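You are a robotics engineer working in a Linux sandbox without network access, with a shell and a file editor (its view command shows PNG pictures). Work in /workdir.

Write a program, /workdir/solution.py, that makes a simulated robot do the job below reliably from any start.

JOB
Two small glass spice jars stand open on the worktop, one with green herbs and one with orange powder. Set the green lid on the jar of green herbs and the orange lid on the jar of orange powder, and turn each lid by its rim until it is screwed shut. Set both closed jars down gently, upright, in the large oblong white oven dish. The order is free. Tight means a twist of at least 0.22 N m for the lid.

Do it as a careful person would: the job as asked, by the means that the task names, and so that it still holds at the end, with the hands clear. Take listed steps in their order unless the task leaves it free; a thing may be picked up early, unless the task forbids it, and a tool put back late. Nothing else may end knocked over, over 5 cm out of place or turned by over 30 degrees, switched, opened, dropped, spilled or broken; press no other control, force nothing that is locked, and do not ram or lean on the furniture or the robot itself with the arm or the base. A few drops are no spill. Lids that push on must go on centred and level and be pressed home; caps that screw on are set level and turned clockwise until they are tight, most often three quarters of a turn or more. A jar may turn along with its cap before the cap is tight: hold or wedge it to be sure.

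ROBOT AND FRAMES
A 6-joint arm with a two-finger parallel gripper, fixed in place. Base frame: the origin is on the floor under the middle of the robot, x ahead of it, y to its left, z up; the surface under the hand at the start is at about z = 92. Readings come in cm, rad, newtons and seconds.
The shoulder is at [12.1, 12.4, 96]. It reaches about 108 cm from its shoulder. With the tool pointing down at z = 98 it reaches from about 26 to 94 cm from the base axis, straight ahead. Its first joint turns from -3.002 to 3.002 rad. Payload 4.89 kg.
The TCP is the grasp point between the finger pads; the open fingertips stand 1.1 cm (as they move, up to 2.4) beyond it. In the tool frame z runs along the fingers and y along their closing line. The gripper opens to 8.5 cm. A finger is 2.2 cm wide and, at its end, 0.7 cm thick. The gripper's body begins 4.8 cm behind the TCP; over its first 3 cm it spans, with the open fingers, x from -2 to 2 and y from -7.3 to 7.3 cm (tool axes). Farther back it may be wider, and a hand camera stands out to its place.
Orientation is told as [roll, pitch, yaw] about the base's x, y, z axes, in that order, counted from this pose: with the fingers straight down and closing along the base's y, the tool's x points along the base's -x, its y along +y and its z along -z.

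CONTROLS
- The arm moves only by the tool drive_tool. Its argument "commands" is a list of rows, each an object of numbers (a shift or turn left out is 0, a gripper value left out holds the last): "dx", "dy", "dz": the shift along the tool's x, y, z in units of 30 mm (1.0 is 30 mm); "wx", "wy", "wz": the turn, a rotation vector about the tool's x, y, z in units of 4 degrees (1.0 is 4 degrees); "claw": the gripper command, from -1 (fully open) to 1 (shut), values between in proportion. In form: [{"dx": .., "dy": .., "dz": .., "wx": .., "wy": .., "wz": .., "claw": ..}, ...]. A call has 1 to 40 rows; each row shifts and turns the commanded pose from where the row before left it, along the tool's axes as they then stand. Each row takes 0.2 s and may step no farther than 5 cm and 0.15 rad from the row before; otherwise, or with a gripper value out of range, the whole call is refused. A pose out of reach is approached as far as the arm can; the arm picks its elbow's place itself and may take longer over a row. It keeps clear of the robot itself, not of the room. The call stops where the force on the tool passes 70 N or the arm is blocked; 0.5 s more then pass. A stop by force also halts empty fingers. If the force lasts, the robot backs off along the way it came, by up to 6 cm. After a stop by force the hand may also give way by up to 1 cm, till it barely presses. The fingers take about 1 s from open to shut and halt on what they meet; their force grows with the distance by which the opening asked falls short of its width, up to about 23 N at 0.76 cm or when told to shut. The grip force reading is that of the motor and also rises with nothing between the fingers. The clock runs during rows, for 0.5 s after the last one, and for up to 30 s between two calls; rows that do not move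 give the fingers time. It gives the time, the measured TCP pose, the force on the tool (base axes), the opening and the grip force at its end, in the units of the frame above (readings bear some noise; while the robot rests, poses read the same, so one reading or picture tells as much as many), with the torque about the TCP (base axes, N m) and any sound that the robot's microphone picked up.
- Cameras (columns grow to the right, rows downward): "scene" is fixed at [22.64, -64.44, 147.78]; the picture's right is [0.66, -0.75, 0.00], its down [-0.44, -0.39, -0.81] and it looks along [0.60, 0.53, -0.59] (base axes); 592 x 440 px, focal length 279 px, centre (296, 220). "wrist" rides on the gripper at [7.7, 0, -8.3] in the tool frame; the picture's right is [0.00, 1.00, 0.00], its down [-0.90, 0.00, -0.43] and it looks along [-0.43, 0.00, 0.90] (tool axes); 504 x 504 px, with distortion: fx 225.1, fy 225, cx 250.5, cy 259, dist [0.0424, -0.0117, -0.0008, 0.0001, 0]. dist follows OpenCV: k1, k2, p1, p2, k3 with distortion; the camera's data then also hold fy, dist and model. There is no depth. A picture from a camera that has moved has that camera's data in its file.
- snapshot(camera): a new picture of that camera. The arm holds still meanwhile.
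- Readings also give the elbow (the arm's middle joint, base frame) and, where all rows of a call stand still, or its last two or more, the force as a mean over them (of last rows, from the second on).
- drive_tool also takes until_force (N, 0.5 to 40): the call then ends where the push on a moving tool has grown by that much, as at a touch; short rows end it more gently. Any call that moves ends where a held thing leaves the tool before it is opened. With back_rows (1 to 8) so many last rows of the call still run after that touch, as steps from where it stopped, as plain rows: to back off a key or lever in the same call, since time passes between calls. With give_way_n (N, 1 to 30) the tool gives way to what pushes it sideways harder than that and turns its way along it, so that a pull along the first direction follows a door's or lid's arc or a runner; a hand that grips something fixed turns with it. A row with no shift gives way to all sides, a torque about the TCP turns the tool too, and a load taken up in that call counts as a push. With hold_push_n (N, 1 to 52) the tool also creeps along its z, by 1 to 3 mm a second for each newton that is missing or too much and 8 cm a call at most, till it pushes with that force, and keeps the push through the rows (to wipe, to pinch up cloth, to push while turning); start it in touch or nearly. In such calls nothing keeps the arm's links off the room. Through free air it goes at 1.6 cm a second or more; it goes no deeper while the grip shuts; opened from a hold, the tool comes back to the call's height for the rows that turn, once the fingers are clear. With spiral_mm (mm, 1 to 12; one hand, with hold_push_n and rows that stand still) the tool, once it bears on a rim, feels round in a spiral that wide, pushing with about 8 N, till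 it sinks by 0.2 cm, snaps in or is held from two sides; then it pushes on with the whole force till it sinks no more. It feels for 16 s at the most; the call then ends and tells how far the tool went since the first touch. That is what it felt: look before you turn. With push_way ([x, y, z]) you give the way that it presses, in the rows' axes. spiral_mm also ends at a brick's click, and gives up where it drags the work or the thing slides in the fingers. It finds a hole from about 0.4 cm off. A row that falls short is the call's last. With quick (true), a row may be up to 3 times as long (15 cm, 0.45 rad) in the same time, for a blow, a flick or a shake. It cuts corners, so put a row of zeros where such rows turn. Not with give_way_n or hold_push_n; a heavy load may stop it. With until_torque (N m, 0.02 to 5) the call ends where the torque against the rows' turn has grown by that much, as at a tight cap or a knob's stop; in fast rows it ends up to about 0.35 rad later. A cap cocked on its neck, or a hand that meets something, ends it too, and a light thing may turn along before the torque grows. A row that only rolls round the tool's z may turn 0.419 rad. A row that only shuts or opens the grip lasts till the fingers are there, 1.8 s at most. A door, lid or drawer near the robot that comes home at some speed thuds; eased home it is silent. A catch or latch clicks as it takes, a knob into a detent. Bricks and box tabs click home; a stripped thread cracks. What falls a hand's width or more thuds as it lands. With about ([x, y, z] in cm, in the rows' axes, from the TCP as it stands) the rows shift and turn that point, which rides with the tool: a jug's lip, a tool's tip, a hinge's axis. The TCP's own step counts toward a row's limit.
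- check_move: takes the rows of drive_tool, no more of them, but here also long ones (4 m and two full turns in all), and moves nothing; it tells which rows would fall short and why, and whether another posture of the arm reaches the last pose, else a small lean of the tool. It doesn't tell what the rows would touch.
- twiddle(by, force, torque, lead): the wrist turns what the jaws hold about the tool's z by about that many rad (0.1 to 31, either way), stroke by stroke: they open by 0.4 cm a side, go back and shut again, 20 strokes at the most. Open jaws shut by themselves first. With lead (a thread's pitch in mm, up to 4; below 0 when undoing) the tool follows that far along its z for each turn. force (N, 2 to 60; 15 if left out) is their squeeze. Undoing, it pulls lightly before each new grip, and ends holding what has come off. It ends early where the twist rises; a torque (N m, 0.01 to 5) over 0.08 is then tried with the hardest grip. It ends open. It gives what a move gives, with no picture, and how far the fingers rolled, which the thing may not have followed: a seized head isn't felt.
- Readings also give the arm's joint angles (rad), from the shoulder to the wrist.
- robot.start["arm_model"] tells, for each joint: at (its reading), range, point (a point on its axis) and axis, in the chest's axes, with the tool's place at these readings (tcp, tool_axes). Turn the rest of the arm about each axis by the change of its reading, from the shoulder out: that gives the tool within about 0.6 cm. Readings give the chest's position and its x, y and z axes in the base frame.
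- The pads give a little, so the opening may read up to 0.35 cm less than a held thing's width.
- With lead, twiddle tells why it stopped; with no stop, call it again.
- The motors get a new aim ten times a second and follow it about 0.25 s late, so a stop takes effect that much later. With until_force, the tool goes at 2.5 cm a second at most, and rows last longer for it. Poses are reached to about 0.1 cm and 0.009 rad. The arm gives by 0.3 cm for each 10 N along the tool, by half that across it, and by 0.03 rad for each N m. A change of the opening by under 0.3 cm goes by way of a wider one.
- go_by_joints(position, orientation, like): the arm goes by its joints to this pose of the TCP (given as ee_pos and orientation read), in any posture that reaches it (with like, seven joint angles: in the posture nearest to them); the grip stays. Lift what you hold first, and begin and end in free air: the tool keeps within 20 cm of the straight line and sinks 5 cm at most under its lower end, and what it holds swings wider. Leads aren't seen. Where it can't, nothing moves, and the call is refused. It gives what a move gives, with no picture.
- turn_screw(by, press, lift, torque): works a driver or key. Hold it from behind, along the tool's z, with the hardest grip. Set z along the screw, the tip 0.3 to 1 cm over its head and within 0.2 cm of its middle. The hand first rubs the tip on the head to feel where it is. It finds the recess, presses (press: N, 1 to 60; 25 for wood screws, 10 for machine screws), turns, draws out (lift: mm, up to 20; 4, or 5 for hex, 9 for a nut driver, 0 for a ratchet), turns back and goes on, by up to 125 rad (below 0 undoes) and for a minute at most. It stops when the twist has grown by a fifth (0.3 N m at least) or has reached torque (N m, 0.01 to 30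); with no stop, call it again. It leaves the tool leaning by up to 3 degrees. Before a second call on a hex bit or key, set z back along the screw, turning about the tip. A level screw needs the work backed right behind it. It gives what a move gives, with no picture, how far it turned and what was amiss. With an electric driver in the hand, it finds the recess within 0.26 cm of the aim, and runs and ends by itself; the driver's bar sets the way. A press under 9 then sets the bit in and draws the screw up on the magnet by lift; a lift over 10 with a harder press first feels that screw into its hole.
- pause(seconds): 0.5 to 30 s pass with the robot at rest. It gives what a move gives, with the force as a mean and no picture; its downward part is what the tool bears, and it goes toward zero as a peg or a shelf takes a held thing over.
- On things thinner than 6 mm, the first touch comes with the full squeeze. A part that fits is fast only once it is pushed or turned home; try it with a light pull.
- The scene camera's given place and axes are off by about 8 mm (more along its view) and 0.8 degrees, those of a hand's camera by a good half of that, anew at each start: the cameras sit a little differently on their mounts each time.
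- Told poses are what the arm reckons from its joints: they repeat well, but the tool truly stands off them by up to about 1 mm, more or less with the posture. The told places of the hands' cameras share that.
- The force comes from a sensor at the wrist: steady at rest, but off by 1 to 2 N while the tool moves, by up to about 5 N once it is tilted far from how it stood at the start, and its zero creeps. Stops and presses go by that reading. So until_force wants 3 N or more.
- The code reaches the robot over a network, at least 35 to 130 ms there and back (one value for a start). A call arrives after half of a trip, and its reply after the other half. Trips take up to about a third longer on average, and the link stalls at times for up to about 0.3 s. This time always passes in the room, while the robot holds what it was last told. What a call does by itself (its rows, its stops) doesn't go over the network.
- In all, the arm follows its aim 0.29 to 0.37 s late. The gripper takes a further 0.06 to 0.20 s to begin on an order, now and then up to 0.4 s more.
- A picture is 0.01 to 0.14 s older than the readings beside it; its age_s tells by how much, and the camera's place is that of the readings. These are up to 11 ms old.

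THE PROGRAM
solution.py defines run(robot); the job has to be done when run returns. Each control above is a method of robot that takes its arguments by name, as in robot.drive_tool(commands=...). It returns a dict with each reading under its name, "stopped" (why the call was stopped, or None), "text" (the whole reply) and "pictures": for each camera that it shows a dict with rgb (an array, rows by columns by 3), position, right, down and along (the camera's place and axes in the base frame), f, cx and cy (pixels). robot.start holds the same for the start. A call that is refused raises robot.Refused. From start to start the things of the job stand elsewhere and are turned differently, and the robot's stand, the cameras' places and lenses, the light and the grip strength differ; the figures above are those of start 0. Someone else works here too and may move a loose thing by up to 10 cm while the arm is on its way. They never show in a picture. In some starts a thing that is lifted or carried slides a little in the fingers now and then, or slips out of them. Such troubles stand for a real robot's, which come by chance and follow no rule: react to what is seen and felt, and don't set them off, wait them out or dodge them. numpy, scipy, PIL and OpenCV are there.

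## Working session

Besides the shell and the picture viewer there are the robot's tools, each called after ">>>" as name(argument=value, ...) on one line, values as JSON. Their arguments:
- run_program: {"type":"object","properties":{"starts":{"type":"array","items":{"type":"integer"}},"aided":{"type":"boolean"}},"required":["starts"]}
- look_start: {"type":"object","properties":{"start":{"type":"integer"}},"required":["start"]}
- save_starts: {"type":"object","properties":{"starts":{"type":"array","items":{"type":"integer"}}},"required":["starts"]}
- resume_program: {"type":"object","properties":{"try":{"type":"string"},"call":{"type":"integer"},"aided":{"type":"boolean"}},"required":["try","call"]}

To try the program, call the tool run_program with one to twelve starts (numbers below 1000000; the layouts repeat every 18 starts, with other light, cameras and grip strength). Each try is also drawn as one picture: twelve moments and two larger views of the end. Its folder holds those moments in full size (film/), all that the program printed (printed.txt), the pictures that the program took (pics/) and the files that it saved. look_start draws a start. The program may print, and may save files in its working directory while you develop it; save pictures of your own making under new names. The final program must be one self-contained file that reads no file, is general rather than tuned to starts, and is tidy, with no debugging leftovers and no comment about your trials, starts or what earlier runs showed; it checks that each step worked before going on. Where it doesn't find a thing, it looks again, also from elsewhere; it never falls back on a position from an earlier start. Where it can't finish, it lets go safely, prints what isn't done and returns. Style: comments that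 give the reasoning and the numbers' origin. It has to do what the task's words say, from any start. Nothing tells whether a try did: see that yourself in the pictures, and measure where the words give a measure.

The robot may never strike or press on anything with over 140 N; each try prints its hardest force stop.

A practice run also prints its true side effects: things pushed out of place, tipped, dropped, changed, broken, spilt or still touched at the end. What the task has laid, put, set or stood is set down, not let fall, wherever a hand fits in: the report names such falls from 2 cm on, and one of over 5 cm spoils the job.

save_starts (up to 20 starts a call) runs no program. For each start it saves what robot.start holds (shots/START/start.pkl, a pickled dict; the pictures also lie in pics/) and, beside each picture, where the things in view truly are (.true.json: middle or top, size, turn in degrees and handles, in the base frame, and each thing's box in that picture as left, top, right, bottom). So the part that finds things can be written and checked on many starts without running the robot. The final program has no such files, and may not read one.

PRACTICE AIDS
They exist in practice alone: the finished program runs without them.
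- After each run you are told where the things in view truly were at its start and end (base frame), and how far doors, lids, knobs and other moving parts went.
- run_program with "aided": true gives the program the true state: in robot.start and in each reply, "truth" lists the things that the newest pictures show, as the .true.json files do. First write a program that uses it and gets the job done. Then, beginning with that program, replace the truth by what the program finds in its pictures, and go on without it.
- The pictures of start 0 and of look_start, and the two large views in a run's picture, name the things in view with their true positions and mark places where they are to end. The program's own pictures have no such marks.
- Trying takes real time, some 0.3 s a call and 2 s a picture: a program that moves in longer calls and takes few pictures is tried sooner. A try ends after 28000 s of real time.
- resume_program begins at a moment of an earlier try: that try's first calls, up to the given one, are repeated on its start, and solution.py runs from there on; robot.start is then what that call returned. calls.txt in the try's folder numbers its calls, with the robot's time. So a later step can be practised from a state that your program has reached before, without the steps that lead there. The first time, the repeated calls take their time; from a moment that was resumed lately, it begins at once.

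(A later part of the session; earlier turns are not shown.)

```bash
cd /workdir && cat dev/h_fine.py; ls -t dev/e*.py | head -3; cat $(ls -t dev/e*.py | head -1); grep -n "snapshot" runs/087_start307/calls.txt | sed -n 17,19p; ls runs/087_start307/pics | grep png | sed -n 16,24p
```

```text
def _rel(a):
    t = {x['name'][0]: x for x in a.reading['truth'] if x['name'] in ('lid', 'spice jar') and np.hypot(*(np.array(x['centre'][:2]) - a.pose.position[:2])) < 3}
    return t['l']['yaw'] - t['s']['yaw']
def _fine(a, down=True):
    """relative yaw to 0.1 degree and the moment's zero; the lid has to be gripped"""
    g, a.grasp = a.grasp, None
    a.drive([{}] * 4, hold_push_n=2); p = a.pose; a.move(p.shifted(0.7 * UP), 0.3); v = []; m = []
    s = -1 if a.roll > 0 else 1
    for k in range(12):
        a.drive([{'wz': s * 1.31}]); v.append(_rel(a)); m.append(a.reading['moment'][2])
    v = np.array(v); v = v[0] + (v - v[0] + 180) % 360 - 180
    a.move(p.shifted(0.7 * UP), 0.3); a.feel(p.shifted(-0.5 * UP)); a.grasp = g
    return v.mean(), np.mean(m)
dev/e9.py
dev/e8.py
dev/e7.py

def exp(job, a, O, G):
    job.free_hand()
    job.carry_to_dish(O, lambda: job.brace_spots(O))
    inward = -np.sign(job.dish.local(O.centre)[1]) * heading(job.dish.angle + np.pi / 2)
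    job.nudge(O, 3 * inward)
    V = [(0.5, 6, 10), (0.75, 6, 10), (0.95, 6, 10), (1.18, 6, 10)]
    R = {v: [] for v in V}
    rng = np.random.default_rng(2)
    for k in range(5):
        for i in rng.permutation(len(V)):
            v = V[i]; c = O.centre; O.shoved = 0
            ok = job.stroke(O, inward, *v, PROOF)
            R[v].append((ok, bool(a.reading['stopped']), job.sunk(O), (O.centre - c) @ inward, a.twist, a.reading['ft_force'][2]))
    for v in V: print(v, np.mean(R[v], 0).round(2), [int(r[0]) for r in R[v]], [round(r[4], 2) for r in R[v]])
    job.stroke(O, inward, 1.3, 23, 2)
    job.free_hand()
139:139 235.8 s snapshot
149:149 255.8 s snapshot
152:152 259.3 s snapshot
080_wrist.png
144_wrist.png
147_wrist.png
167_wrist.png
178_wrist.png
181_wrist.png
184_wrist.png
186_wrist.png
190_wrist.png
```

```bash
cd /workdir && wc -l src.py solution.py && cmp src.py dev/src_v8.py && echo same && ls runs | tail -5 && sed -n 1,400p src.py
```

```text
  1543 src.py
  1639 solution.py
  3182 total
same
087_start307
087_start308
087_start309
087_start310
087_start311
"""Screw the lids on two spice jars and stand both jars in the oven dish.

The hand camera surveys the worktop, and the wood grain in its pictures corrects its mount.
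Each thing is looked at again from close by before it is touched. A lid is seated by touch, run
down and tightened while the hand presses the jar on the worktop; where that holds too little,
the jar is braced on the dish as well. What slips from the fingers is found and set upright.

Units are cm, rad, N and N m, in the base frame unless a comment says otherwise.
"""
import itertools
from dataclasses import dataclass, field, replace

import cv2
import numpy as np
from scipy import ndimage
from scipy.optimize import least_squares, minimize
from scipy.spatial import cKDTree
from scipy.spatial.transform import Rotation

UP = np.array([0.0, 0.0, 1.0])
ANY_WAY, LEVEL_WAYS = np.eye(3), np.eye(3)[:2]

# ---- The things, as measured ---------------------------------------------------------------
TABLE = 92.0
LID_RADIUS, LID_HEIGHT = 1.95, 1.8
JAR_RADIUS, JAR_HEIGHT = 2.15, 10.0
FILL_LEVEL = 6.5        # above the foot: here the contents show all round, over the label
BORE_RADIUS = 1.4       # the disc of contents that is seen through the neck
SEATED = 9.8            # above the foot: the middle of a lid that rests on the thread's start
CLOSED = 9.5            # the same after three quarters of a turn
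RIM_STEP = 1.1          # a lid that stands on the glass rim is this much higher than a seated one
PITCH = 0.4
JAR_WEIGHT = 1.3
DISH_HALF = np.array([15.25, 11.0])     # outside of the rim, without the handles
DISH_HANDLE = 17.5
DISH_RIM, DISH_FLOOR = TABLE + 6.0, TABLE + 0.6
CLUTTER_TOP = TABLE + 13.0              # what isn't recognised is taken to be as tall as a jug
CLUTTER_OVERHANG = 5.0                  # and to have a handle that stands out over its foot

# Colours as directions in the plane of log(R/G) and log(G/B), counted from the worktop's own
# colour so that the light's cast drops out: from and to in degrees, and the least strength.
TINTS = {'orange lid': (25, 60, 0.33), 'orange powder': (60, 92, 0.35),
         'green herbs': (95, 132, 0.2), 'green lid': (132, 185, 0.26)}

# ---- The robot, from its description and arm_model -----------------------------------------
SHOULDER = np.array([6.0, 0.0, 96.0])   # on the first joint's axis
SIDE_OFFSET, WRIST_LINK, TOOL_LENGTH = 13.3, 10.0, 24.2
SPAN = 81.0             # upper arm and forearm make 81.7; the elbow is to stay a little bent
WORK_SPAN = 79.5        # more bend where the hand has to press and turn
ROLL_LIMIT = 2.95       # the last joint ends at 3.05
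WOUND_BACK = -2.6       # from here one clockwise stroke gives over three quarters of a turn
CAMERA_ARM = 7.7        # the hand camera stands this far out along the tool's x
FULL_OPENING = 8.5
TIP, PAD_HALF = 2.26, 1.1   # fingertips beyond the TCP at a jar's width; half a pad's width
PINCH = 1.3             # things are held this far beyond the TCP, near the pads' ends
PAD_GIVE = 0.35         # the opening reads up to this much less than what is held
DEEP_SLIDE = 4.0        # from a jar's middle to its lid
TOUCH = 4.0             # twice what the force reading is off by while the tool moves

TIGHT = 0.22
PROOF = TIGHT + 0.035   # a stop by torque goes by the reading's peaks, which stand out this far
MAX_PUSH = 42.0         # holds a jar against 0.29 N m; more would only strain the thread
STRONG_GRIP = 31.0      # from this grip force on, the pads pass on that much of a push


class Setback(Exception):
    """A step didn't work; the scene is looked at anew and the step is tried again."""


class Stuck(Exception):
    """There is no point in trying this jar again."""


# ============================================================================================
# Geometry
# ============================================================================================

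def unit(vector):
    return vector / np.linalg.norm(vector)


def heading(angle):
    """Level unit vectors at these angles about the vertical."""
    return np.stack([np.cos(angle), np.sin(angle), np.zeros_like(angle)], -1)


def at_height(point, z):
    return np.array([point[0], point[1], z])


def level_distance(a, b):
    return np.linalg.norm((a - b)[..., :2], axis=-1)


def bearing(point):
    return np.arctan2(point[1] - SHOULDER[1], point[0] - SHOULDER[0])


def wrap(angle):
    return (angle + np.pi) % (2 * np.pi) - np.pi


def grid(middle, reach, cell):
    """A level square of points round middle, indexed by x and y."""
    steps = np.arange(-reach, reach + cell / 2, cell)
    x, y = np.meshgrid(steps, steps, indexing='ij')
    return middle + np.stack([x, y, np.zeros_like(x)], -1)


def cylinder(centre, axis, radius, height, rings=2, count=48):
    """Points on rings of a cylinder, from end to end."""
    across = unit(np.cross(axis, np.eye(3)[np.argmin(np.abs(axis))]))
    turn = np.linspace(0, 2 * np.pi, count, endpoint=False)[:, None]
    ring = radius * (np.cos(turn) * across + np.sin(turn) * np.cross(axis, across))
    return np.concatenate([centre + ring + s * axis
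                           for s in np.linspace(-height / 2, height / 2, rings)])


@dataclass(frozen=True, eq=False)
class Pose:
    """A pose of the TCP with a level closing line. The yaw isn't wrapped, so that it also tells
    how far the wrist is wound. A lean below 0 points the fingers along the yaw's heading."""
    position: np.ndarray
    yaw: float
    lean: float = 0.0

    @property
    def axes(self):
        return tool_axes([0.0, self.lean, self.yaw])

    def at(self, z):
        return replace(self, position=at_height(self.position, z))

    def shifted(self, shift):
        return replace(self, position=self.position + shift)

    def line_to(self, goal, step, turn):
        """Poses up to goal, at most step and turn apart."""
        shift, spin, tip = goal.position - self.position, goal.yaw - self.yaw, goal.lean - self.lean
        count = int(np.ceil(max(np.linalg.norm(shift) / step, np.hypot(spin, tip) / turn, 1)))
        return [Pose(self.position + s * shift, self.yaw + s * spin, self.lean + s * tip)
                for s in np.arange(1, count + 1) / count]

    def posture(self):
        """The span from shoulder to wrist, the last joint's angle and the two wrist housings."""
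        axes = self.axes
        wrist = self.position - TOOL_LENGTH * axes[:, 2]
        radius = max(level_distance(wrist, SHOULDER), SIDE_OFFSET)
        swing = bearing(wrist) - np.arcsin(SIDE_OFFSET / radius)
        side = heading(swing + np.pi / 2)
        link = unit(np.cross(axes[:, 2], side))
        knuckle = wrist - WRIST_LINK * link
        forearm_end = knuckle - SIDE_OFFSET * side
        roll = np.arctan2(link @ axes[:, 1], -link @ axes[:, 0])
        roll += 2 * np.pi * round((swing - self.yaw - roll) / (2 * np.pi))
        return np.linalg.norm(forearm_end - SHOULDER), roll, [knuckle, forearm_end]

    def reachable(self, span=SPAN):
        needed, roll, _ = self.posture()
        return needed <= span and abs(roll) <= ROLL_LIMIT

    def pulled_in(self):
        """This pose, drawn toward the robot as far as the arm's length asks."""
        pose = self
        while pose.posture()[0] > SPAN and level_distance(pose.position, SHOULDER) > 30:
            pose = pose.shifted(-0.25 * heading(bearing(pose.position)))
        return pose


def tool_axes(orientation):
    return Rotation.from_euler('xyz', orientation).as_matrix() * [-1, 1, -1]


def yaw_for_roll(point, roll):
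    """The yaw at which an upright tool over point has its last joint at roll."""
    return bearing(point) - np.arcsin(SIDE_OFFSET / level_distance(point, SHOULDER)) - roll


def all_yaws(point):
    return yaw_for_roll(point, np.linspace(-2.8, 2.8, 29))


@dataclass(eq=False)
class Thing:
    """A lid or a jar. Its axis points to its top; its tint shows best at mark along that axis."""
    name: str
    tint: str
    radius: float
    height: float
    mark: float
    centre: np.ndarray = None
    axis: np.ndarray = field(default_factory=UP.copy)
    fallen: bool = False    # it has slipped, and where and how it lies is still to be seen

    @property
    def spot(self):
        return self.centre + self.mark * self.axis

    @property
    def tilt(self):
        return np.arccos(np.clip(self.axis[2], -1, 1))

    @property
    def half_extent(self):
        """How far it reaches above and below its centre."""
        return self.height / 2 * abs(self.axis[2]) + self.radius * np.sin(self.tilt)

    def settle(self):
        """At rest on a level surface its axis is either upright or level."""
        self.axis = unit(self.axis * (UP if abs(self.axis[2]) > 0.7 else 1 - UP))

    def points(self):
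        return cylinder(self.centre, self.axis, self.radius, self.height,
                        int(self.height) + 2, 16)


class Lid(Thing):
    def __init__(self, colour):
        super().__init__(f'{colour} lid', f'{colour} lid', LID_RADIUS, LID_HEIGHT, 0.0)
        self.top_known = True   # after a fall it isn't known which side is up


class Jar(Thing):
    def __init__(self, contents, lid):
        super().__init__(f'jar of {contents}', contents, JAR_RADIUS, JAR_HEIGHT,
                         FILL_LEVEL - JAR_HEIGHT / 2)
        self.contents, self.lid = contents, lid
        self.lidded = False     # its lid rests on it
        self.turned = 0.0       # how far the lid has been turned since it was seated
        self.closed = False     # the thread has bitten
        self.tightened = False  # all that can be done to tighten it has been done
        self.tight = False      # and the lid was felt to take the torque
        self.shoved = 0.0       # how far the dish has given way to it
        self.placed = False     # it was set down in the dish, and didn't fall into it

    @property
    def lid_level(self):
        return CLOSED if self.closed else max(SEATED - PITCH * self.turned / (2 * np.pi), CLOSED)

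    def count_lid(self, lidded):
        """Count the lid on top as part of the jar, which is then known by its colour, or not."""
        foot = self.centre - self.height / 2 * UP
        self.lidded = lidded
        self.tint, self.height, level = ((self.lid.tint, CLOSED + LID_HEIGHT / 2, CLOSED) if lidded
                                         else (self.contents, JAR_HEIGHT, FILL_LEVEL))
        self.centre, self.mark = foot + self.height / 2 * UP, level - self.height / 2
        self.lid.centre, self.lid.axis = foot + SEATED * UP, UP


@dataclass(eq=False)
class Dish:
    """The oven dish; u runs along it and v across it."""
    centre: np.ndarray
    angle: float

    def world(self, uv, z):
        uv = np.asarray(uv, float)
        return (at_height(self.centre, z) + uv[..., :1] * heading(self.angle)
                + uv[..., 1:] * heading(self.angle + np.pi / 2))

    def local(self, points):
        return (points - self.centre) @ heading(self.angle + np.array([0, np.pi / 2])).T

    def covers(self, points, margin=0.0):
        return np.all(np.abs(self.local(points)) < DISH_HALF + margin, -1)

    def points(self):
        """Its walls, which flare by 1.5 cm from the floor to the rim, and its handles."""
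        uv = grid(np.zeros(3), DISH_HANDLE, 0.5)[..., :2].reshape(-1, 2)
        inside = np.min(DISH_HALF - np.abs(uv), 1)
        wall = uv[(inside >= -0.25) & (inside < 1.1)]
        handles = uv[(np.abs(uv[:, 0]) > DISH_HALF[0]) & (np.abs(uv[:, 1]) < 7)]
        return np.concatenate([self.world(wall, z) for z in np.arange(DISH_RIM, TABLE, -1.5)]
                              + [self.world(handles, DISH_RIM)])


# ============================================================================================
# Seeing
# ============================================================================================

class View:
    """A picture of the hand camera. mount is shared by all views: the shift and the rotation
    vector, in the camera's axes, by which the camera truly stands off its told place."""

    def __init__(self, picture, mount):
        self.mount = mount
        self.told_place = np.array(picture['position'], float)
        self.told_axes = np.array([picture[key] for key in ('right', 'down', 'along')], float).T
        self.focal = np.array([picture['f'], picture['fy']])
        self.middle = np.array([picture['cx'], picture['cy']]) - 0.5    # to pixel centres
        self.distortion = picture['dist']
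        # Logarithms make shade and exposure an offset; the 10 tames the grain of dark pixels.
        rgb = cv2.GaussianBlur(np.asarray(picture['rgb'], np.float32), (0, 0), 0.7)
        self.log = np.log(rgb + 10)
        self.bright = self.log.mean(2)
        self.chroma = -np.diff(self.log, axis=2)
        self.clear = np.ones_like(self.bright)
        self.balance(grid(at_height(self.told_place, TABLE), 20, 1))

    def balance(self, table_points):
        """Count brightness and colour from the worktop's, and mask the hand, which is black."""
        seen = table_points[self.sample(self.clear, table_points) > 0.99]
        if len(seen) > 50:
            self.bright -= np.median(self.sample(self.bright, seen))
            self.chroma -= np.median(self.sample(self.chroma, seen), 0)
        black = (self.bright < -0.75) & (np.linalg.norm(self.chroma, axis=2) < 0.33)
        labels, _ = ndimage.label(ndimage.binary_opening(black, np.ones((3, 3))))
        hand = black & np.isin(labels, labels[-2][labels[-2] > 0])     # it enters from below
        self.clear = 1 - cv2.dilate(np.float32(hand), np.ones((7, 7)))

    def hide(self, points):
        cv2.fillConvexPoly(self.clear, cv2.convexHull(np.int32(self.project(points))), 0)

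    def camera(self, mount=None):
        mount = self.mount if mount is None else mount
        return (self.told_place + self.told_axes @ mount[:3],
                self.told_axes @ Rotation.from_rotvec(mount[3:]).as_matrix())

    def project(self, points):
        place, axes = self.camera()
        local = (points - place) @ axes
        x, y = (local[..., i] / np.maximum(local[..., 2], 0.01) for i in (0, 1))
        k1, k2, p1, p2, _ = self.distortion
        r2 = np.minimum(x * x + y * y, 3.0)     # the polynomial holds within the picture only
        scale = 1 + k1 * r2 + k2 * r2 * r2
        bent = np.stack([x * scale + 2 * p1 * x * y + p2 * (r2 + 2 * x * x),
                         y * scale + 2 * p2 * x * y + p1 * (r2 + 2 * y * y)], -1)
        return np.clip(bent * self.focal + self.middle, -2000, 2000)

    def sample(self, image, points):
        """The image's values where these points appear, 0 outside of it."""
        pixels = np.float32(self.project(points))
        if pixels.ndim == 2:
            return self.sample(image, points[None])[0]
        return cv2.remap(image, pixels, None, cv2.INTER_LINEAR)

    def mask(self, tint):
        low, high, strength = TINTS[tint]
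        angle = np.degrees(np.arctan2(self.chroma[..., 1], self.chroma[..., 0])) % 360
        mask = ((angle >= low) & (angle < high) & (self.bright > -1.3)
                & (np.linalg.norm(self.chroma, axis=2) > strength))
        return np.float32(ndimage.binary_fill_holes(mask))     # glare may bleach a lid's top

    def grain(self, plane):
        """The fine texture on a grid of the worktop, 0 where the hand is in the way."""
        flat = self.sample(self.bright, plane)
        seen = cv2.erode(self.sample(self.clear, plane), np.ones((11, 11))) > 0.99
        return seen * (cv2.GaussianBlur(flat, (0, 0), 0.7) - cv2.GaussianBlur(flat, (0, 0), 3))


# All that the hand can look at, in cells of about one pixel's size from survey height.
MAP_MIDDLE, MAP_REACH, MAP_CELL = np.array([50.0, -15.0, TABLE]), 75, 0.25
MAP = grid(MAP_MIDDLE, MAP_REACH, MAP_CELL)
CELLS = MAP[::4, ::4]


def calibrate(views, mount):
    """Correct mount in place, till the worktop's grain falls on the same spots in all views."""
    probes = np.float32(np.mgrid[10:len(MAP) - 10:10, 10:len(MAP) - 10:10].reshape(2, -1).T)

    def rays(view, cells):
        place, axes = view.camera()
        return view, (MAP[0, 0] + MAP_CELL * np.c_[cells[:, ::-1], np.zeros(len(cells))]
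                      - place) @ axes

    def landing(view, directions, guess):
        place, axes = view.camera(guess)
        directions = directions @ axes.T
        return place[:2] + directions[:, :2] * (TABLE - place[2]) / directions[:, 2:]

    # The told mount may be off by 2 cm between two views; a second round works within 0.5 cm.
    for levels, slack in ((1, 8), (0, 2)):
        grains = [np.uint8(np.clip(128 + 800 * view.grain(MAP), 0, 255)) for view in views]
        matches = []
        for i, j in itertools.combinations(range(len(views)), 2):
            flow = dict(winSize=(19, 19), maxLevel=levels, minEigThreshold=1e-3)
            there, found, _ = cv2.calcOpticalFlowPyrLK(grains[i], grains[j], probes, None, **flow)
            back, returned, _ = cv2.calcOpticalFlowPyrLK(grains[j], grains[i], there, None, **flow)
            good = ((found & returned)[:, 0] > 0) & (np.linalg.norm(back - probes, axis=1) < 0.3)
            good &= np.linalg.norm(there - probes, axis=1) < slack
            matches.append((rays(views[i], probes[good]), rays(views[j], there[good])))
        mount[:] = least_squares(
            lambda guess: np.concatenate([(landing(*a, guess) - landing(*b, guess)).ravel()
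                                          for a, b in matches] + [0.1 * guess]),
            mount, loss='cauchy', f_scale=0.06, x_scale=[1, 1, 1, 0.02, 0.02, 0.02]).x


def bare_worktop(views):
    """Two masks on MAP, in 1 cm cells: where the views agree on a grain of the colour of wood,
    and where at least two of them have a free sight."""
    grains = [np.clip(view.grain(MAP), -0.04, 0.04) for view in views]
    power = [cv2.blur(grain * grain, (11, 11)) for grain in grains]
    agreement, pairs = np.zeros((2, *MAP.shape[:2]))
    for i, j in itertools.combinations(range(len(views)), 2):
        both = (grains[i] != 0) & (grains[j] != 0)
        agreement += both * (cv2.blur(grains[i] * grains[j], (11, 11))
                             / np.sqrt(np.abs(power[i] * power[j]) + 1e-12))
        pairs += both
    matched = cv2.blur(agreement, (7, 7)) > 0.3 * cv2.blur(pairs, (7, 7)) + 1e-6
    # White and grey things have a fifth less red to their blue than the wood has.
```

```bash
cd /workdir && sed -n 400,800p src.py
```

```text
    # White and grey things have a fifth less red to their blue than the wood has.
    warmth = sum(view.sample(view.chroma.sum(2) * view.clear, MAP) for view in views)
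    seen = sum(view.sample(view.clear, MAP) for view in views)
    wooden = cv2.blur(warmth / np.maximum(seen, 1), (9, 9)) > -0.14
    bare = ndimage.binary_opening(matched & wooden, np.ones((7, 7)))
    return bare[::4, ::4], pairs[::4, ::4] > 0


def vote(views, tint, around, reach, levels):
    """Where a patch of this tint and of a lid's size lies within reach of around, at one of the
    levels, by the agreement of the views; None if there is none."""
    masks = [view.mask(tint) * view.clear for view in views]
    planes = np.array([grid(at_height(around, z), reach, 0.4) for z in levels])
    scores = []
    for plane in planes:
        hits = sum(view.sample(mask, plane) for view, mask in zip(views, masks))
        seen = sum(view.sample(view.clear, plane) for view in views)
        share = hits / np.maximum(seen, (len(views) + 1) // 2)
        # A 2.8 cm square less a 9 cm one: a bowl of the same colour scores nothing.
        scores.append(cv2.blur(share, (7, 7)) - cv2.blur(share, (23, 23)))
    scores = np.array(scores) * (level_distance(planes, SHOULDER) < 102)    # the arm's reach
    if scores.max() < 0.25:
        return None
    labels, _ = ndimage.label(scores > 0.8 * scores.max())
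    return planes[labels == labels.flat[scores.argmax()]].mean(0)


def fit_lid(views, tint, centre, axis, leeway, tilt_leeway=0.0):
    """Fit a lid's outline to the patch of its tint in each view. The rows of leeway are the shifts
    by which the centre may stray. Gives the centre, the axis and the misfit in pixels."""
    directions = heading(np.linspace(0, 2 * np.pi, 24, endpoint=False))[:, :2].T

    def rims(middle, top):      # it is a little tapered, and its top edge is rounded
        return np.concatenate([cylinder(middle + level * top, top, radius, 0, 1)
                               for level, radius in ((-0.9, 1.92), (0.7, 1.88), (0.9, 1.7))])

    outlines = []
    for view in views:
        labels, _ = ndimage.label(ndimage.binary_opening(view.mask(tint), np.ones((2, 2))))
        expected = np.zeros(labels.shape, np.uint8)
        cv2.fillConvexPoly(expected, cv2.convexHull(np.int32(view.project(rims(centre, axis)))), 1)
        overlap = np.bincount(labels[expected > 0], minlength=2)[1:]
        if overlap.max() > 0.1 * expected.sum():
            pixels = np.argwhere(labels == overlap.argmax() + 1)[:, ::-1]
            outlines.append((view, (pixels @ directions).max(0) + 0.3))
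    if not outlines:
        return centre, axis, np.inf

    def placed(change):
        return centre + change[3:] @ leeway, unit(axis + change[:3] * tilt_leeway)

    def misses(change):
        points = rims(*placed(change))
        return np.concatenate([(view.project(points) @ directions).max(0) - extent
                               for view, extent in outlines])

    change = np.zeros(3 + len(leeway))
    for tolerance in (4.0, 1.0):    # the second round disregards what is hidden or merged
        change = least_squares(lambda c: np.r_[tolerance * np.arctan(misses(c) / tolerance), c],
                               change).x
    return *placed(change), np.median(np.abs(misses(change)))


def fit_bore(view, tint, spot):
    """The middle of the contents' disc, seen from above through the neck; None if not round."""
    low, high, _ = TINTS[tint]
    strength = view.chroma @ np.float32(heading(np.radians(low + high) / 2)[:2])
    spokes = heading(np.linspace(0, 2 * np.pi, 48, endpoint=False))
    radii = np.arange(0.4, 2.2, 0.02)
    for _ in range(4):
        profiles = view.sample(strength, spot + spokes[:, None] * radii[:, None])
        halfway = (np.median(profiles[:, :10]) + np.median(profiles.min(1))) / 2
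        edges = radii[np.argmax(profiles < halfway, 1)]
        fit = least_squares(lambda c: spokes[:, :2] @ c[:2] + c[2] - edges, [0, 0, BORE_RADIUS],
                            loss='cauchy', f_scale=0.05)
        spot = spot + at_height(fit.x, 0)
    return spot if abs(fit.x[2] - BORE_RADIUS) < 0.2 and np.median(np.abs(fit.fun)) < 0.06 else None


def rim_contrast(views, dish):
    """How much brighter the views are just inside the dish's outline than just outside it, from
    -1 to 1, and how many points of the outline they show."""
    sides = ([((u, s * DISH_HALF[1]), (0, s)) for u in np.arange(-12, 13) for s in (-1, 1)]
             + [((s * DISH_HANDLE, v), (s, 0)) for v in np.arange(-4, 4.1, 0.5) for s in (-1, 1)])
    edge, outward = np.array(sides, float).transpose(1, 0, 2)
    pairs = dish.world([edge - 0.3 * outward, edge + 0.3 * outward], DISH_RIM - 0.1)
    total = count = 0.0
    for view in views:
        inner, outer = view.sample(view.bright, pairs)
        seen = view.sample(view.clear, pairs).min(0)
        total += seen @ np.tanh((inner - outer) / 0.25)
        count += seen.sum()
    return total / max(count, 1), count


def find_dish(views):
    """The dish, by a white oblong of its size with a sharp rim; None if there is none."""
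    plane = CELLS + (DISH_RIM - 1 - TABLE) * UP
    white = seen = 0
    for view in views:
        # Porcelain is brighter than wood and, even in the shade, less red.
        whiteness = np.clip((view.bright - 3 * view.chroma[..., 0] - 0.25) / 0.15, -1, 1)
        white = white + view.sample(whiteness * view.clear, plane)
        seen = seen + view.sample(view.clear, plane)
    white = np.float32(white / np.maximum(seen, 1))
    patch, guesses = grid(np.zeros(3), 22, 1), []
    for angle in np.radians(np.arange(0, 180, 6)):
        shape = Dish(np.zeros(3), angle)
        template = np.float32(2 * shape.covers(patch) - 1) * shape.covers(patch, 5)
        score = cv2.filter2D(white, -1, template, borderType=cv2.BORDER_CONSTANT)
        guesses.append((score.max(), angle, plane.reshape(-1, 3)[score.argmax()]))
    _, angle, centre = max(guesses, key=lambda guess: guess[0])

    def placed(change):     # the turn is counted in cm at the handles
        return Dish(Dish(centre, angle).world(change[:2], 0), angle + change[2] / DISH_HANDLE)

    def cost(change):
        return -rim_contrast(views, placed(change))[0]

    # The white patch is vaguest along the dish, where the handles blur its ends.
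    along, across = np.arange(-4.8, 4.9, 0.6), np.arange(-1.8, 1.9, 0.6)
    start = np.array(min(itertools.product(along, across, across), key=cost))
    simplex = start + np.r_[np.zeros((1, 3)), 0.4 * np.eye(3)]
    best = minimize(cost, start, method='Nelder-Mead',
                    options=dict(initial_simplex=simplex, xatol=0.02))
    return placed(best.x) if -best.fun > 0.55 else None


def clutter_and_room(bare, seen):
    """Points that fill whatever else stands on the worktop, and the points of the worktop that
    lie 6 cm or more within its edges."""
    # A round part of the map is used, lest its border be taken for an edge of the worktop.
    wood = CELLS[bare & (level_distance(CELLS, MAP_MIDDLE) < MAP_REACH)]

    def edge(angle):
        """The straight line across this heading that has most wood before it and least beyond:
        about how long it is, and how far the cells lie within it."""
        along = (wood - MAP_MIDDLE) @ heading(angle)
        counts, bounds = np.histogram(along, np.arange(-MAP_REACH, MAP_REACH + 7))
        bands = np.convolve(counts, np.ones(3) / 3, 'valid')
        length = bands[:-3] - 2 * bands[3:]
        return length.max(), bounds[length.argmax() + 3] - (CELLS - MAP_MIDDLE) @ heading(angle)

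    # The worktop's edges are square to each other, and beyond them is the floor. A side that
    # shows over less than 25 cm is hidden or out of sight.
    sides = max(([edge(angle) for angle in np.radians(np.arange(first, 360, 90))]
                 for first in range(90)), key=lambda edges: sum(e[0] for e in edges))
    inside = np.min([np.where(length > 25, depth, np.inf) for length, depth in sides], 0)
    foreign = ndimage.binary_opening((inside > 1) & seen & ~bare, np.ones((4, 4)))
    foreign = CELLS[ndimage.distance_transform_edt(~foreign) <= CLUTTER_OVERHANG]
    columns = [foreign + (z - TABLE) * UP for z in np.arange(CLUTTER_TOP, TABLE, -2.0)]
    return np.concatenate(columns), CELLS[(inside > 6) & ndimage.binary_dilation(bare, None, 4)]


# ============================================================================================
# Moving
# ============================================================================================

@dataclass(eq=False)
class Grasp:
    """How a thing sits in the fingers: its centre in the tool's axes, and its pitch about the
    closing line less the tool's lean."""
    thing: Thing
    offset: np.ndarray
    tilt: float
    firm: bool = True       # False once it has slid by more than can be gauged

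    def centre(self, pose):
        return pose.position + pose.axes @ self.offset

    def axis(self, pose):
        pitch = pose.lean + self.tilt
        return np.sin(pitch) * heading(pose.yaw) + np.cos(pitch) * UP

    def pose(self, centre, yaw, pitch=0.0):
        """The tool's pose that brings the thing to this centre and pitch."""
        pose = Pose(centre, yaw, wrap(pitch - self.tilt))
        return pose.shifted(-pose.axes @ self.offset)


class Arm:
    def __init__(self, robot):
        self.robot, self.reading, self.grasp = robot, robot.start, None
        self.twist_zero = 0.0

    @property
    def pose(self):
        _, lean, yaw = self.reading['orientation']
        yaw += 2 * np.pi * round((self.reading['joint angles'][0] - self.roll - yaw) / (2 * np.pi))
        return Pose(np.array(self.reading['ee_pos'], float), yaw, lean)

    @property
    def roll(self):
        return self.reading['joint angles'][-1]

    @property
    def opening(self):
        return self.reading['opening']

    @property
    def squeeze(self):
        return self.reading['finger_force']

    @property
    def twist(self):
        """The torque against a clockwise turn of the upright hand."""
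        return self.reading['moment'][2] - self.twist_zero

    def drive(self, rows, **options):
        """Run rows; True if the force or torque that was asked for ended them."""
        try:
            self.reading = self.robot.drive_tool(commands=rows, **options)
        except self.robot.Refused as refusal:
            raise Setback(f'a move was refused: {refusal}') from refusal
        if self.squeeze < 1 and abs(self.pose.lean) < 0.05:     # the sensor's zero creeps
            self.twist_zero += self.twist / 4
        stop = self.reading['stopped'] or ''
        if self.grasp:
            thing = self.grasp.thing
            thing.centre, thing.axis = self.grasp.centre(self.pose), self.grasp.axis(self.pose)
            if self.opening < thing.radius or 'left the tool' in stop:
                self.grasp, thing.fallen = None, True
                raise Setback(f'the {thing.name} slipped out of the fingers')
            if self.grasp.firm and self.opening < 2 * thing.radius - PAD_GIVE:
                self.mistrust()
        if 'left the tool' in stop and 'hold_push_n' in options:    # the pads slid down a lid
            return False
        if stop and not {'until_force', 'until_torque'} & set(options):
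            raise Setback(f'the arm was stopped: {stop}')
        return bool(stop)

    def slid(self, distance):
        """Note that the held thing sits this much lower in the fingers than was thought."""
        self.grasp.offset = self.grasp.offset - self.pose.axes.T @ (distance * UP)

    def mistrust(self):
        """The held thing has slid far down. Till it is set down, it is taken to hang by its top."""
        self.slid(DEEP_SLIDE)
        self.grasp.firm = False
        raise Setback(f'the {self.grasp.thing.name} has slid in the fingers')

    def move(self, goal, step=None, via=(), **options):
        """Go to goal in straight lines, by step a row: 20 cm/s with empty fingers, else 12."""
        path = [self.pose]
        for corner in (*via, goal):
            path += path[-1].line_to(corner, step or (2.5 if self.grasp else 4.0), 0.12)
        for first in range(1, len(path), 40):
            position, axes = self.pose.position, tool_axes(self.reading['orientation'])
            rows = []
            for pose in path[first:first + 40]:
                shift = axes.T @ (pose.position - position) / 3
                turn = np.degrees(Rotation.from_matrix(axes.T @ pose.axes).as_rotvec()) / 4
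                rows.append(dict(zip(('dx', 'dy', 'dz', 'wx', 'wy', 'wz'),
                                     np.r_[shift, turn].tolist())))
                position, axes = pose.position, pose.axes
            if self.drive(rows, **options):
                return True
        return False

    def feel(self, goal):
        """Creep toward goal; True on a touch. At 0.75 cm/s the arm's lag adds some 7 N."""
        return self.move(goal, 0.15, until_force=TOUCH)

    def approach(self, goal, via=()):
        """Go to goal through what should be free air, and back off if it isn't."""
        start = self.pose
        if self.move(goal, 0.5, via, until_force=1.5 * TOUCH):
            self.move(start)
            raise Setback('something was in the way')

    def weigh(self, pose, times=3):
        """The mean load on the hand at pose. The sensor's zero differs by up to 1 N between a rise
        and a descent, and by 0.3 N from one descent to the next, so the hand comes down anew for
        each reading."""
        loads = []
        for _ in range(times):
            self.move(pose.shifted(0.6 * UP), 1.0)
            self.move(pose, 0.3)
            self.drive([{}] * 4)
            loads.append(-self.reading['mean force'][2])
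        return np.mean(loads)

    def bears_jar(self, pose, before, expected):
        """Whether the load at pose is a jar's weight more than before. One reading is enough
        to confirm what is expected; it takes four clear ones to refute it."""
        if (self.weigh(pose, 1) - before > JAR_WEIGHT / 2) == expected:
            return expected
        return self.weigh(pose, 4) - before > JAR_WEIGHT * (1 / 3 if expected else 2 / 3)

    def open(self, width):
        self.grasp = None
        if abs(self.opening - width) > 0.2:
            self.drive([{'claw': 1 - 2 * width / FULL_OPENING}])

    def grip(self, radius):
        """Shut the fingers on something round, which is up to 0.4 cm wider if it leans."""
        self.drive([{'claw': 1.0}])
        if not -PAD_GIVE < self.opening - 2 * radius < 0.45:
            raise Setback(f'the fingers closed to {self.opening:.1f} cm, not {2 * radius:.1f}')

    def balls(self, pose, opening):
        """Centres and radii of balls round the wrist, the hand, its camera and what it holds.
        The first two are the pads' ends."""
        half = opening / 2
        local = [(0, side * y, z, r) for y, z, r in (
            (half + 0.3, PINCH, 1.1), (half + 0.7, -0.8, 1.4), (half + 1.7, -3.2, 1.7),
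            (5.4, -6.3, 2.0)) for side in (-1, 1)]
        local += [(0, 0, -8, 3.8), (0, 0, -13, 4), (0, 0, -19, 4.5), (0, 0, -TOOL_LENGTH, 6),
                  (-4.8, 0, -11, 2.3)] + [(CAMERA_ARM, y, -9, 2) for y in (-2, 2)]
        local = np.array(local)
        centres = [pose.position + local[:, :3] @ pose.axes.T, pose.posture()[2]]
        radii = [local[:, 3], [6.5, 6.5]]
        if self.grasp:
            thing = self.grasp.thing
            centres.append(cylinder(self.grasp.centre(pose), self.grasp.axis(pose),
                                    thing.radius, thing.height, 4, 8))
            radii.append(np.zeros(32))
        return np.concatenate(centres), np.concatenate(radii)


# ============================================================================================
# The job
# ============================================================================================

# Survey stations as distance and bearing from the shoulder, and yaw less bearing. The camera's
# wide side lies along the arm; looking both ways across it shows the mount's error twice over.
SURVEY = [(64, 0.15, -1.4), (68, -0.2, -1.4), (64, -0.6, -1.4), (66, -0.45, 0.0),
          (64, -0.95, 1.4), (68, -0.6, 1.4), (64, -0.25, 1.4)]
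WIDER_SURVEY = [(62, 0.3, 1.4), (55, 0.7, 0.7), (42, 0.0, 0.0), (42, -0.8, 0.0),
                (58, -1.4, -0.7), (62, -1.0, -1.4)]
SURVEY_HEIGHT = TABLE + 32
SEARCH_HEIGHT = TABLE + 26
CLOSE_HEIGHT = TABLE + 15.2     # the fingertips, or a held lid, just clear all that stands about
MARGIN = 2.0                    # round the moving hand; it also covers a slide in the fingers
HOVER = MARGIN + 0.5            # under what is carried: more than a slide that goes unnoticed
SPARE = 2.4                     # the fingers open by this much more than a thing is wide
REGRIP_OPENING = 2 * LID_RADIUS + 1.6
ROLLING = 2.5                   # an opening at which both fingertips bear on a lying jar
MAX_LEAN = np.radians(50)       # beyond this the hand's camera or its body meets the worktop

# A lid drops over the neck within about 0.1 cm; these shifts cover 0.4 cm round the first try.
HOPS = [np.zeros(3)] + [radius * heading(angle) for radius, count in ((0.15, 6), (0.3, 10))
                        for angle in np.linspace(0, 2 * np.pi, count, endpoint=False)]

# Strokes as the push, in shares of the grip force, degrees a row, and rows. The worktop holds a
# jar against 0.0068 N m for each N of push, and the pads pass on about 1.4 times the grip force.
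# Short brisk strokes take a lid further than a steady turn under the same push.
BRISK_STROKES = [(share, 23, 2) for share in (1.1, 1.25, 1.3, 1.4, 1.45)]
BRACED_STROKES = [(1.3, 23, 2), (1.4, 23, 2), (1.35, 12, 8), (1.45, 23, 2)]
# A slow turn shows the torque truly. A braced jar needs less push, which spares the pads' hold.
PROVING_STROKE, BRACED_PROVING_STROKE = (1.35, 6, 10), (1.15, 6, 10)
CLING = (0.35, 0.85)    # with the pads sunk this far, a lid's top edge is near their middle
SHOVE = 0.15            # the arm gives this much for 10 N across: it keeps the dish at its slide
DISH_SHIFT = 1.4        # for each jar; the dish has to end within 5 cm of its place


class Job:
    def __init__(self, robot):
        self.robot, self.arm = robot, Arm(robot)
        self.mount = np.zeros(6)
        self.camera_offset = np.array([CAMERA_ARM, 0.0, 0.0])
        self.jars = [Jar('orange powder', Lid('orange')), Jar('green herbs', Lid('green'))]
        self.dish = None
        self.clutter = self.room = np.empty((0, 3))
        self.blocked = []       # places where something unseen was in the way

    @property
    def loose(self):
        """The things that have been found and stand or lie about."""
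        things = self.jars + [jar.lid for jar in self.jars if not jar.lidded]
        held = self.arm.grasp and self.arm.grasp.thing
        return [thing for thing in things if thing.centre is not None and thing is not held]

    def ground(self, point):
        return DISH_FLOOR if self.dish and self.dish.covers(point) else TABLE

    # ---- Finding the way -------------------------------------------------------------------

    def obstacles(self, without=()):
        parts = [thing for thing in self.loose + [self.dish] if thing and thing not in without]
        return cKDTree(np.concatenate([self.clutter] + [part.points() for part in parts]))

    def gap(self, pose, obstacles, opening=None):
        """The least distance between the hand at pose and anything else. The pads and what they
        hold are meant to go down to the worktop, so their distance from that doesn't count."""
        centres, radii = self.arm.balls(pose, opening or self.arm.opening)
        over_table = (centres[:, 2] - radii - TABLE)[2:][radii[2:] > 0]
        return min(np.min(obstacles.query(centres)[0] - radii), over_table.min() + 1)

    def travel(self, goal):
        """Up, across and down to goal, no higher than needed: what slips then falls least."""
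        start, obstacles = self.arm.pose, self.obstacles()
        lowest = max(start.position[2], goal.position[2])
        for z in lowest + np.arange(25):
            first, last = start.at(z).pulled_in(), goal.at(z).pulled_in()
            gaps = np.array([self.gap(pose, obstacles)
                             for pose in [first] + first.line_to(last, 1.0, 0.15)])
            # Out of a tight place, and into one, it is enough that the gap widens steadily.
            ramp = 0.1 * np.arange(len(gaps))
            if np.all(gaps >= np.minimum(gaps[0] + ramp, gaps[-1] + ramp[::-1]).clip(max=MARGIN)):
                break
```

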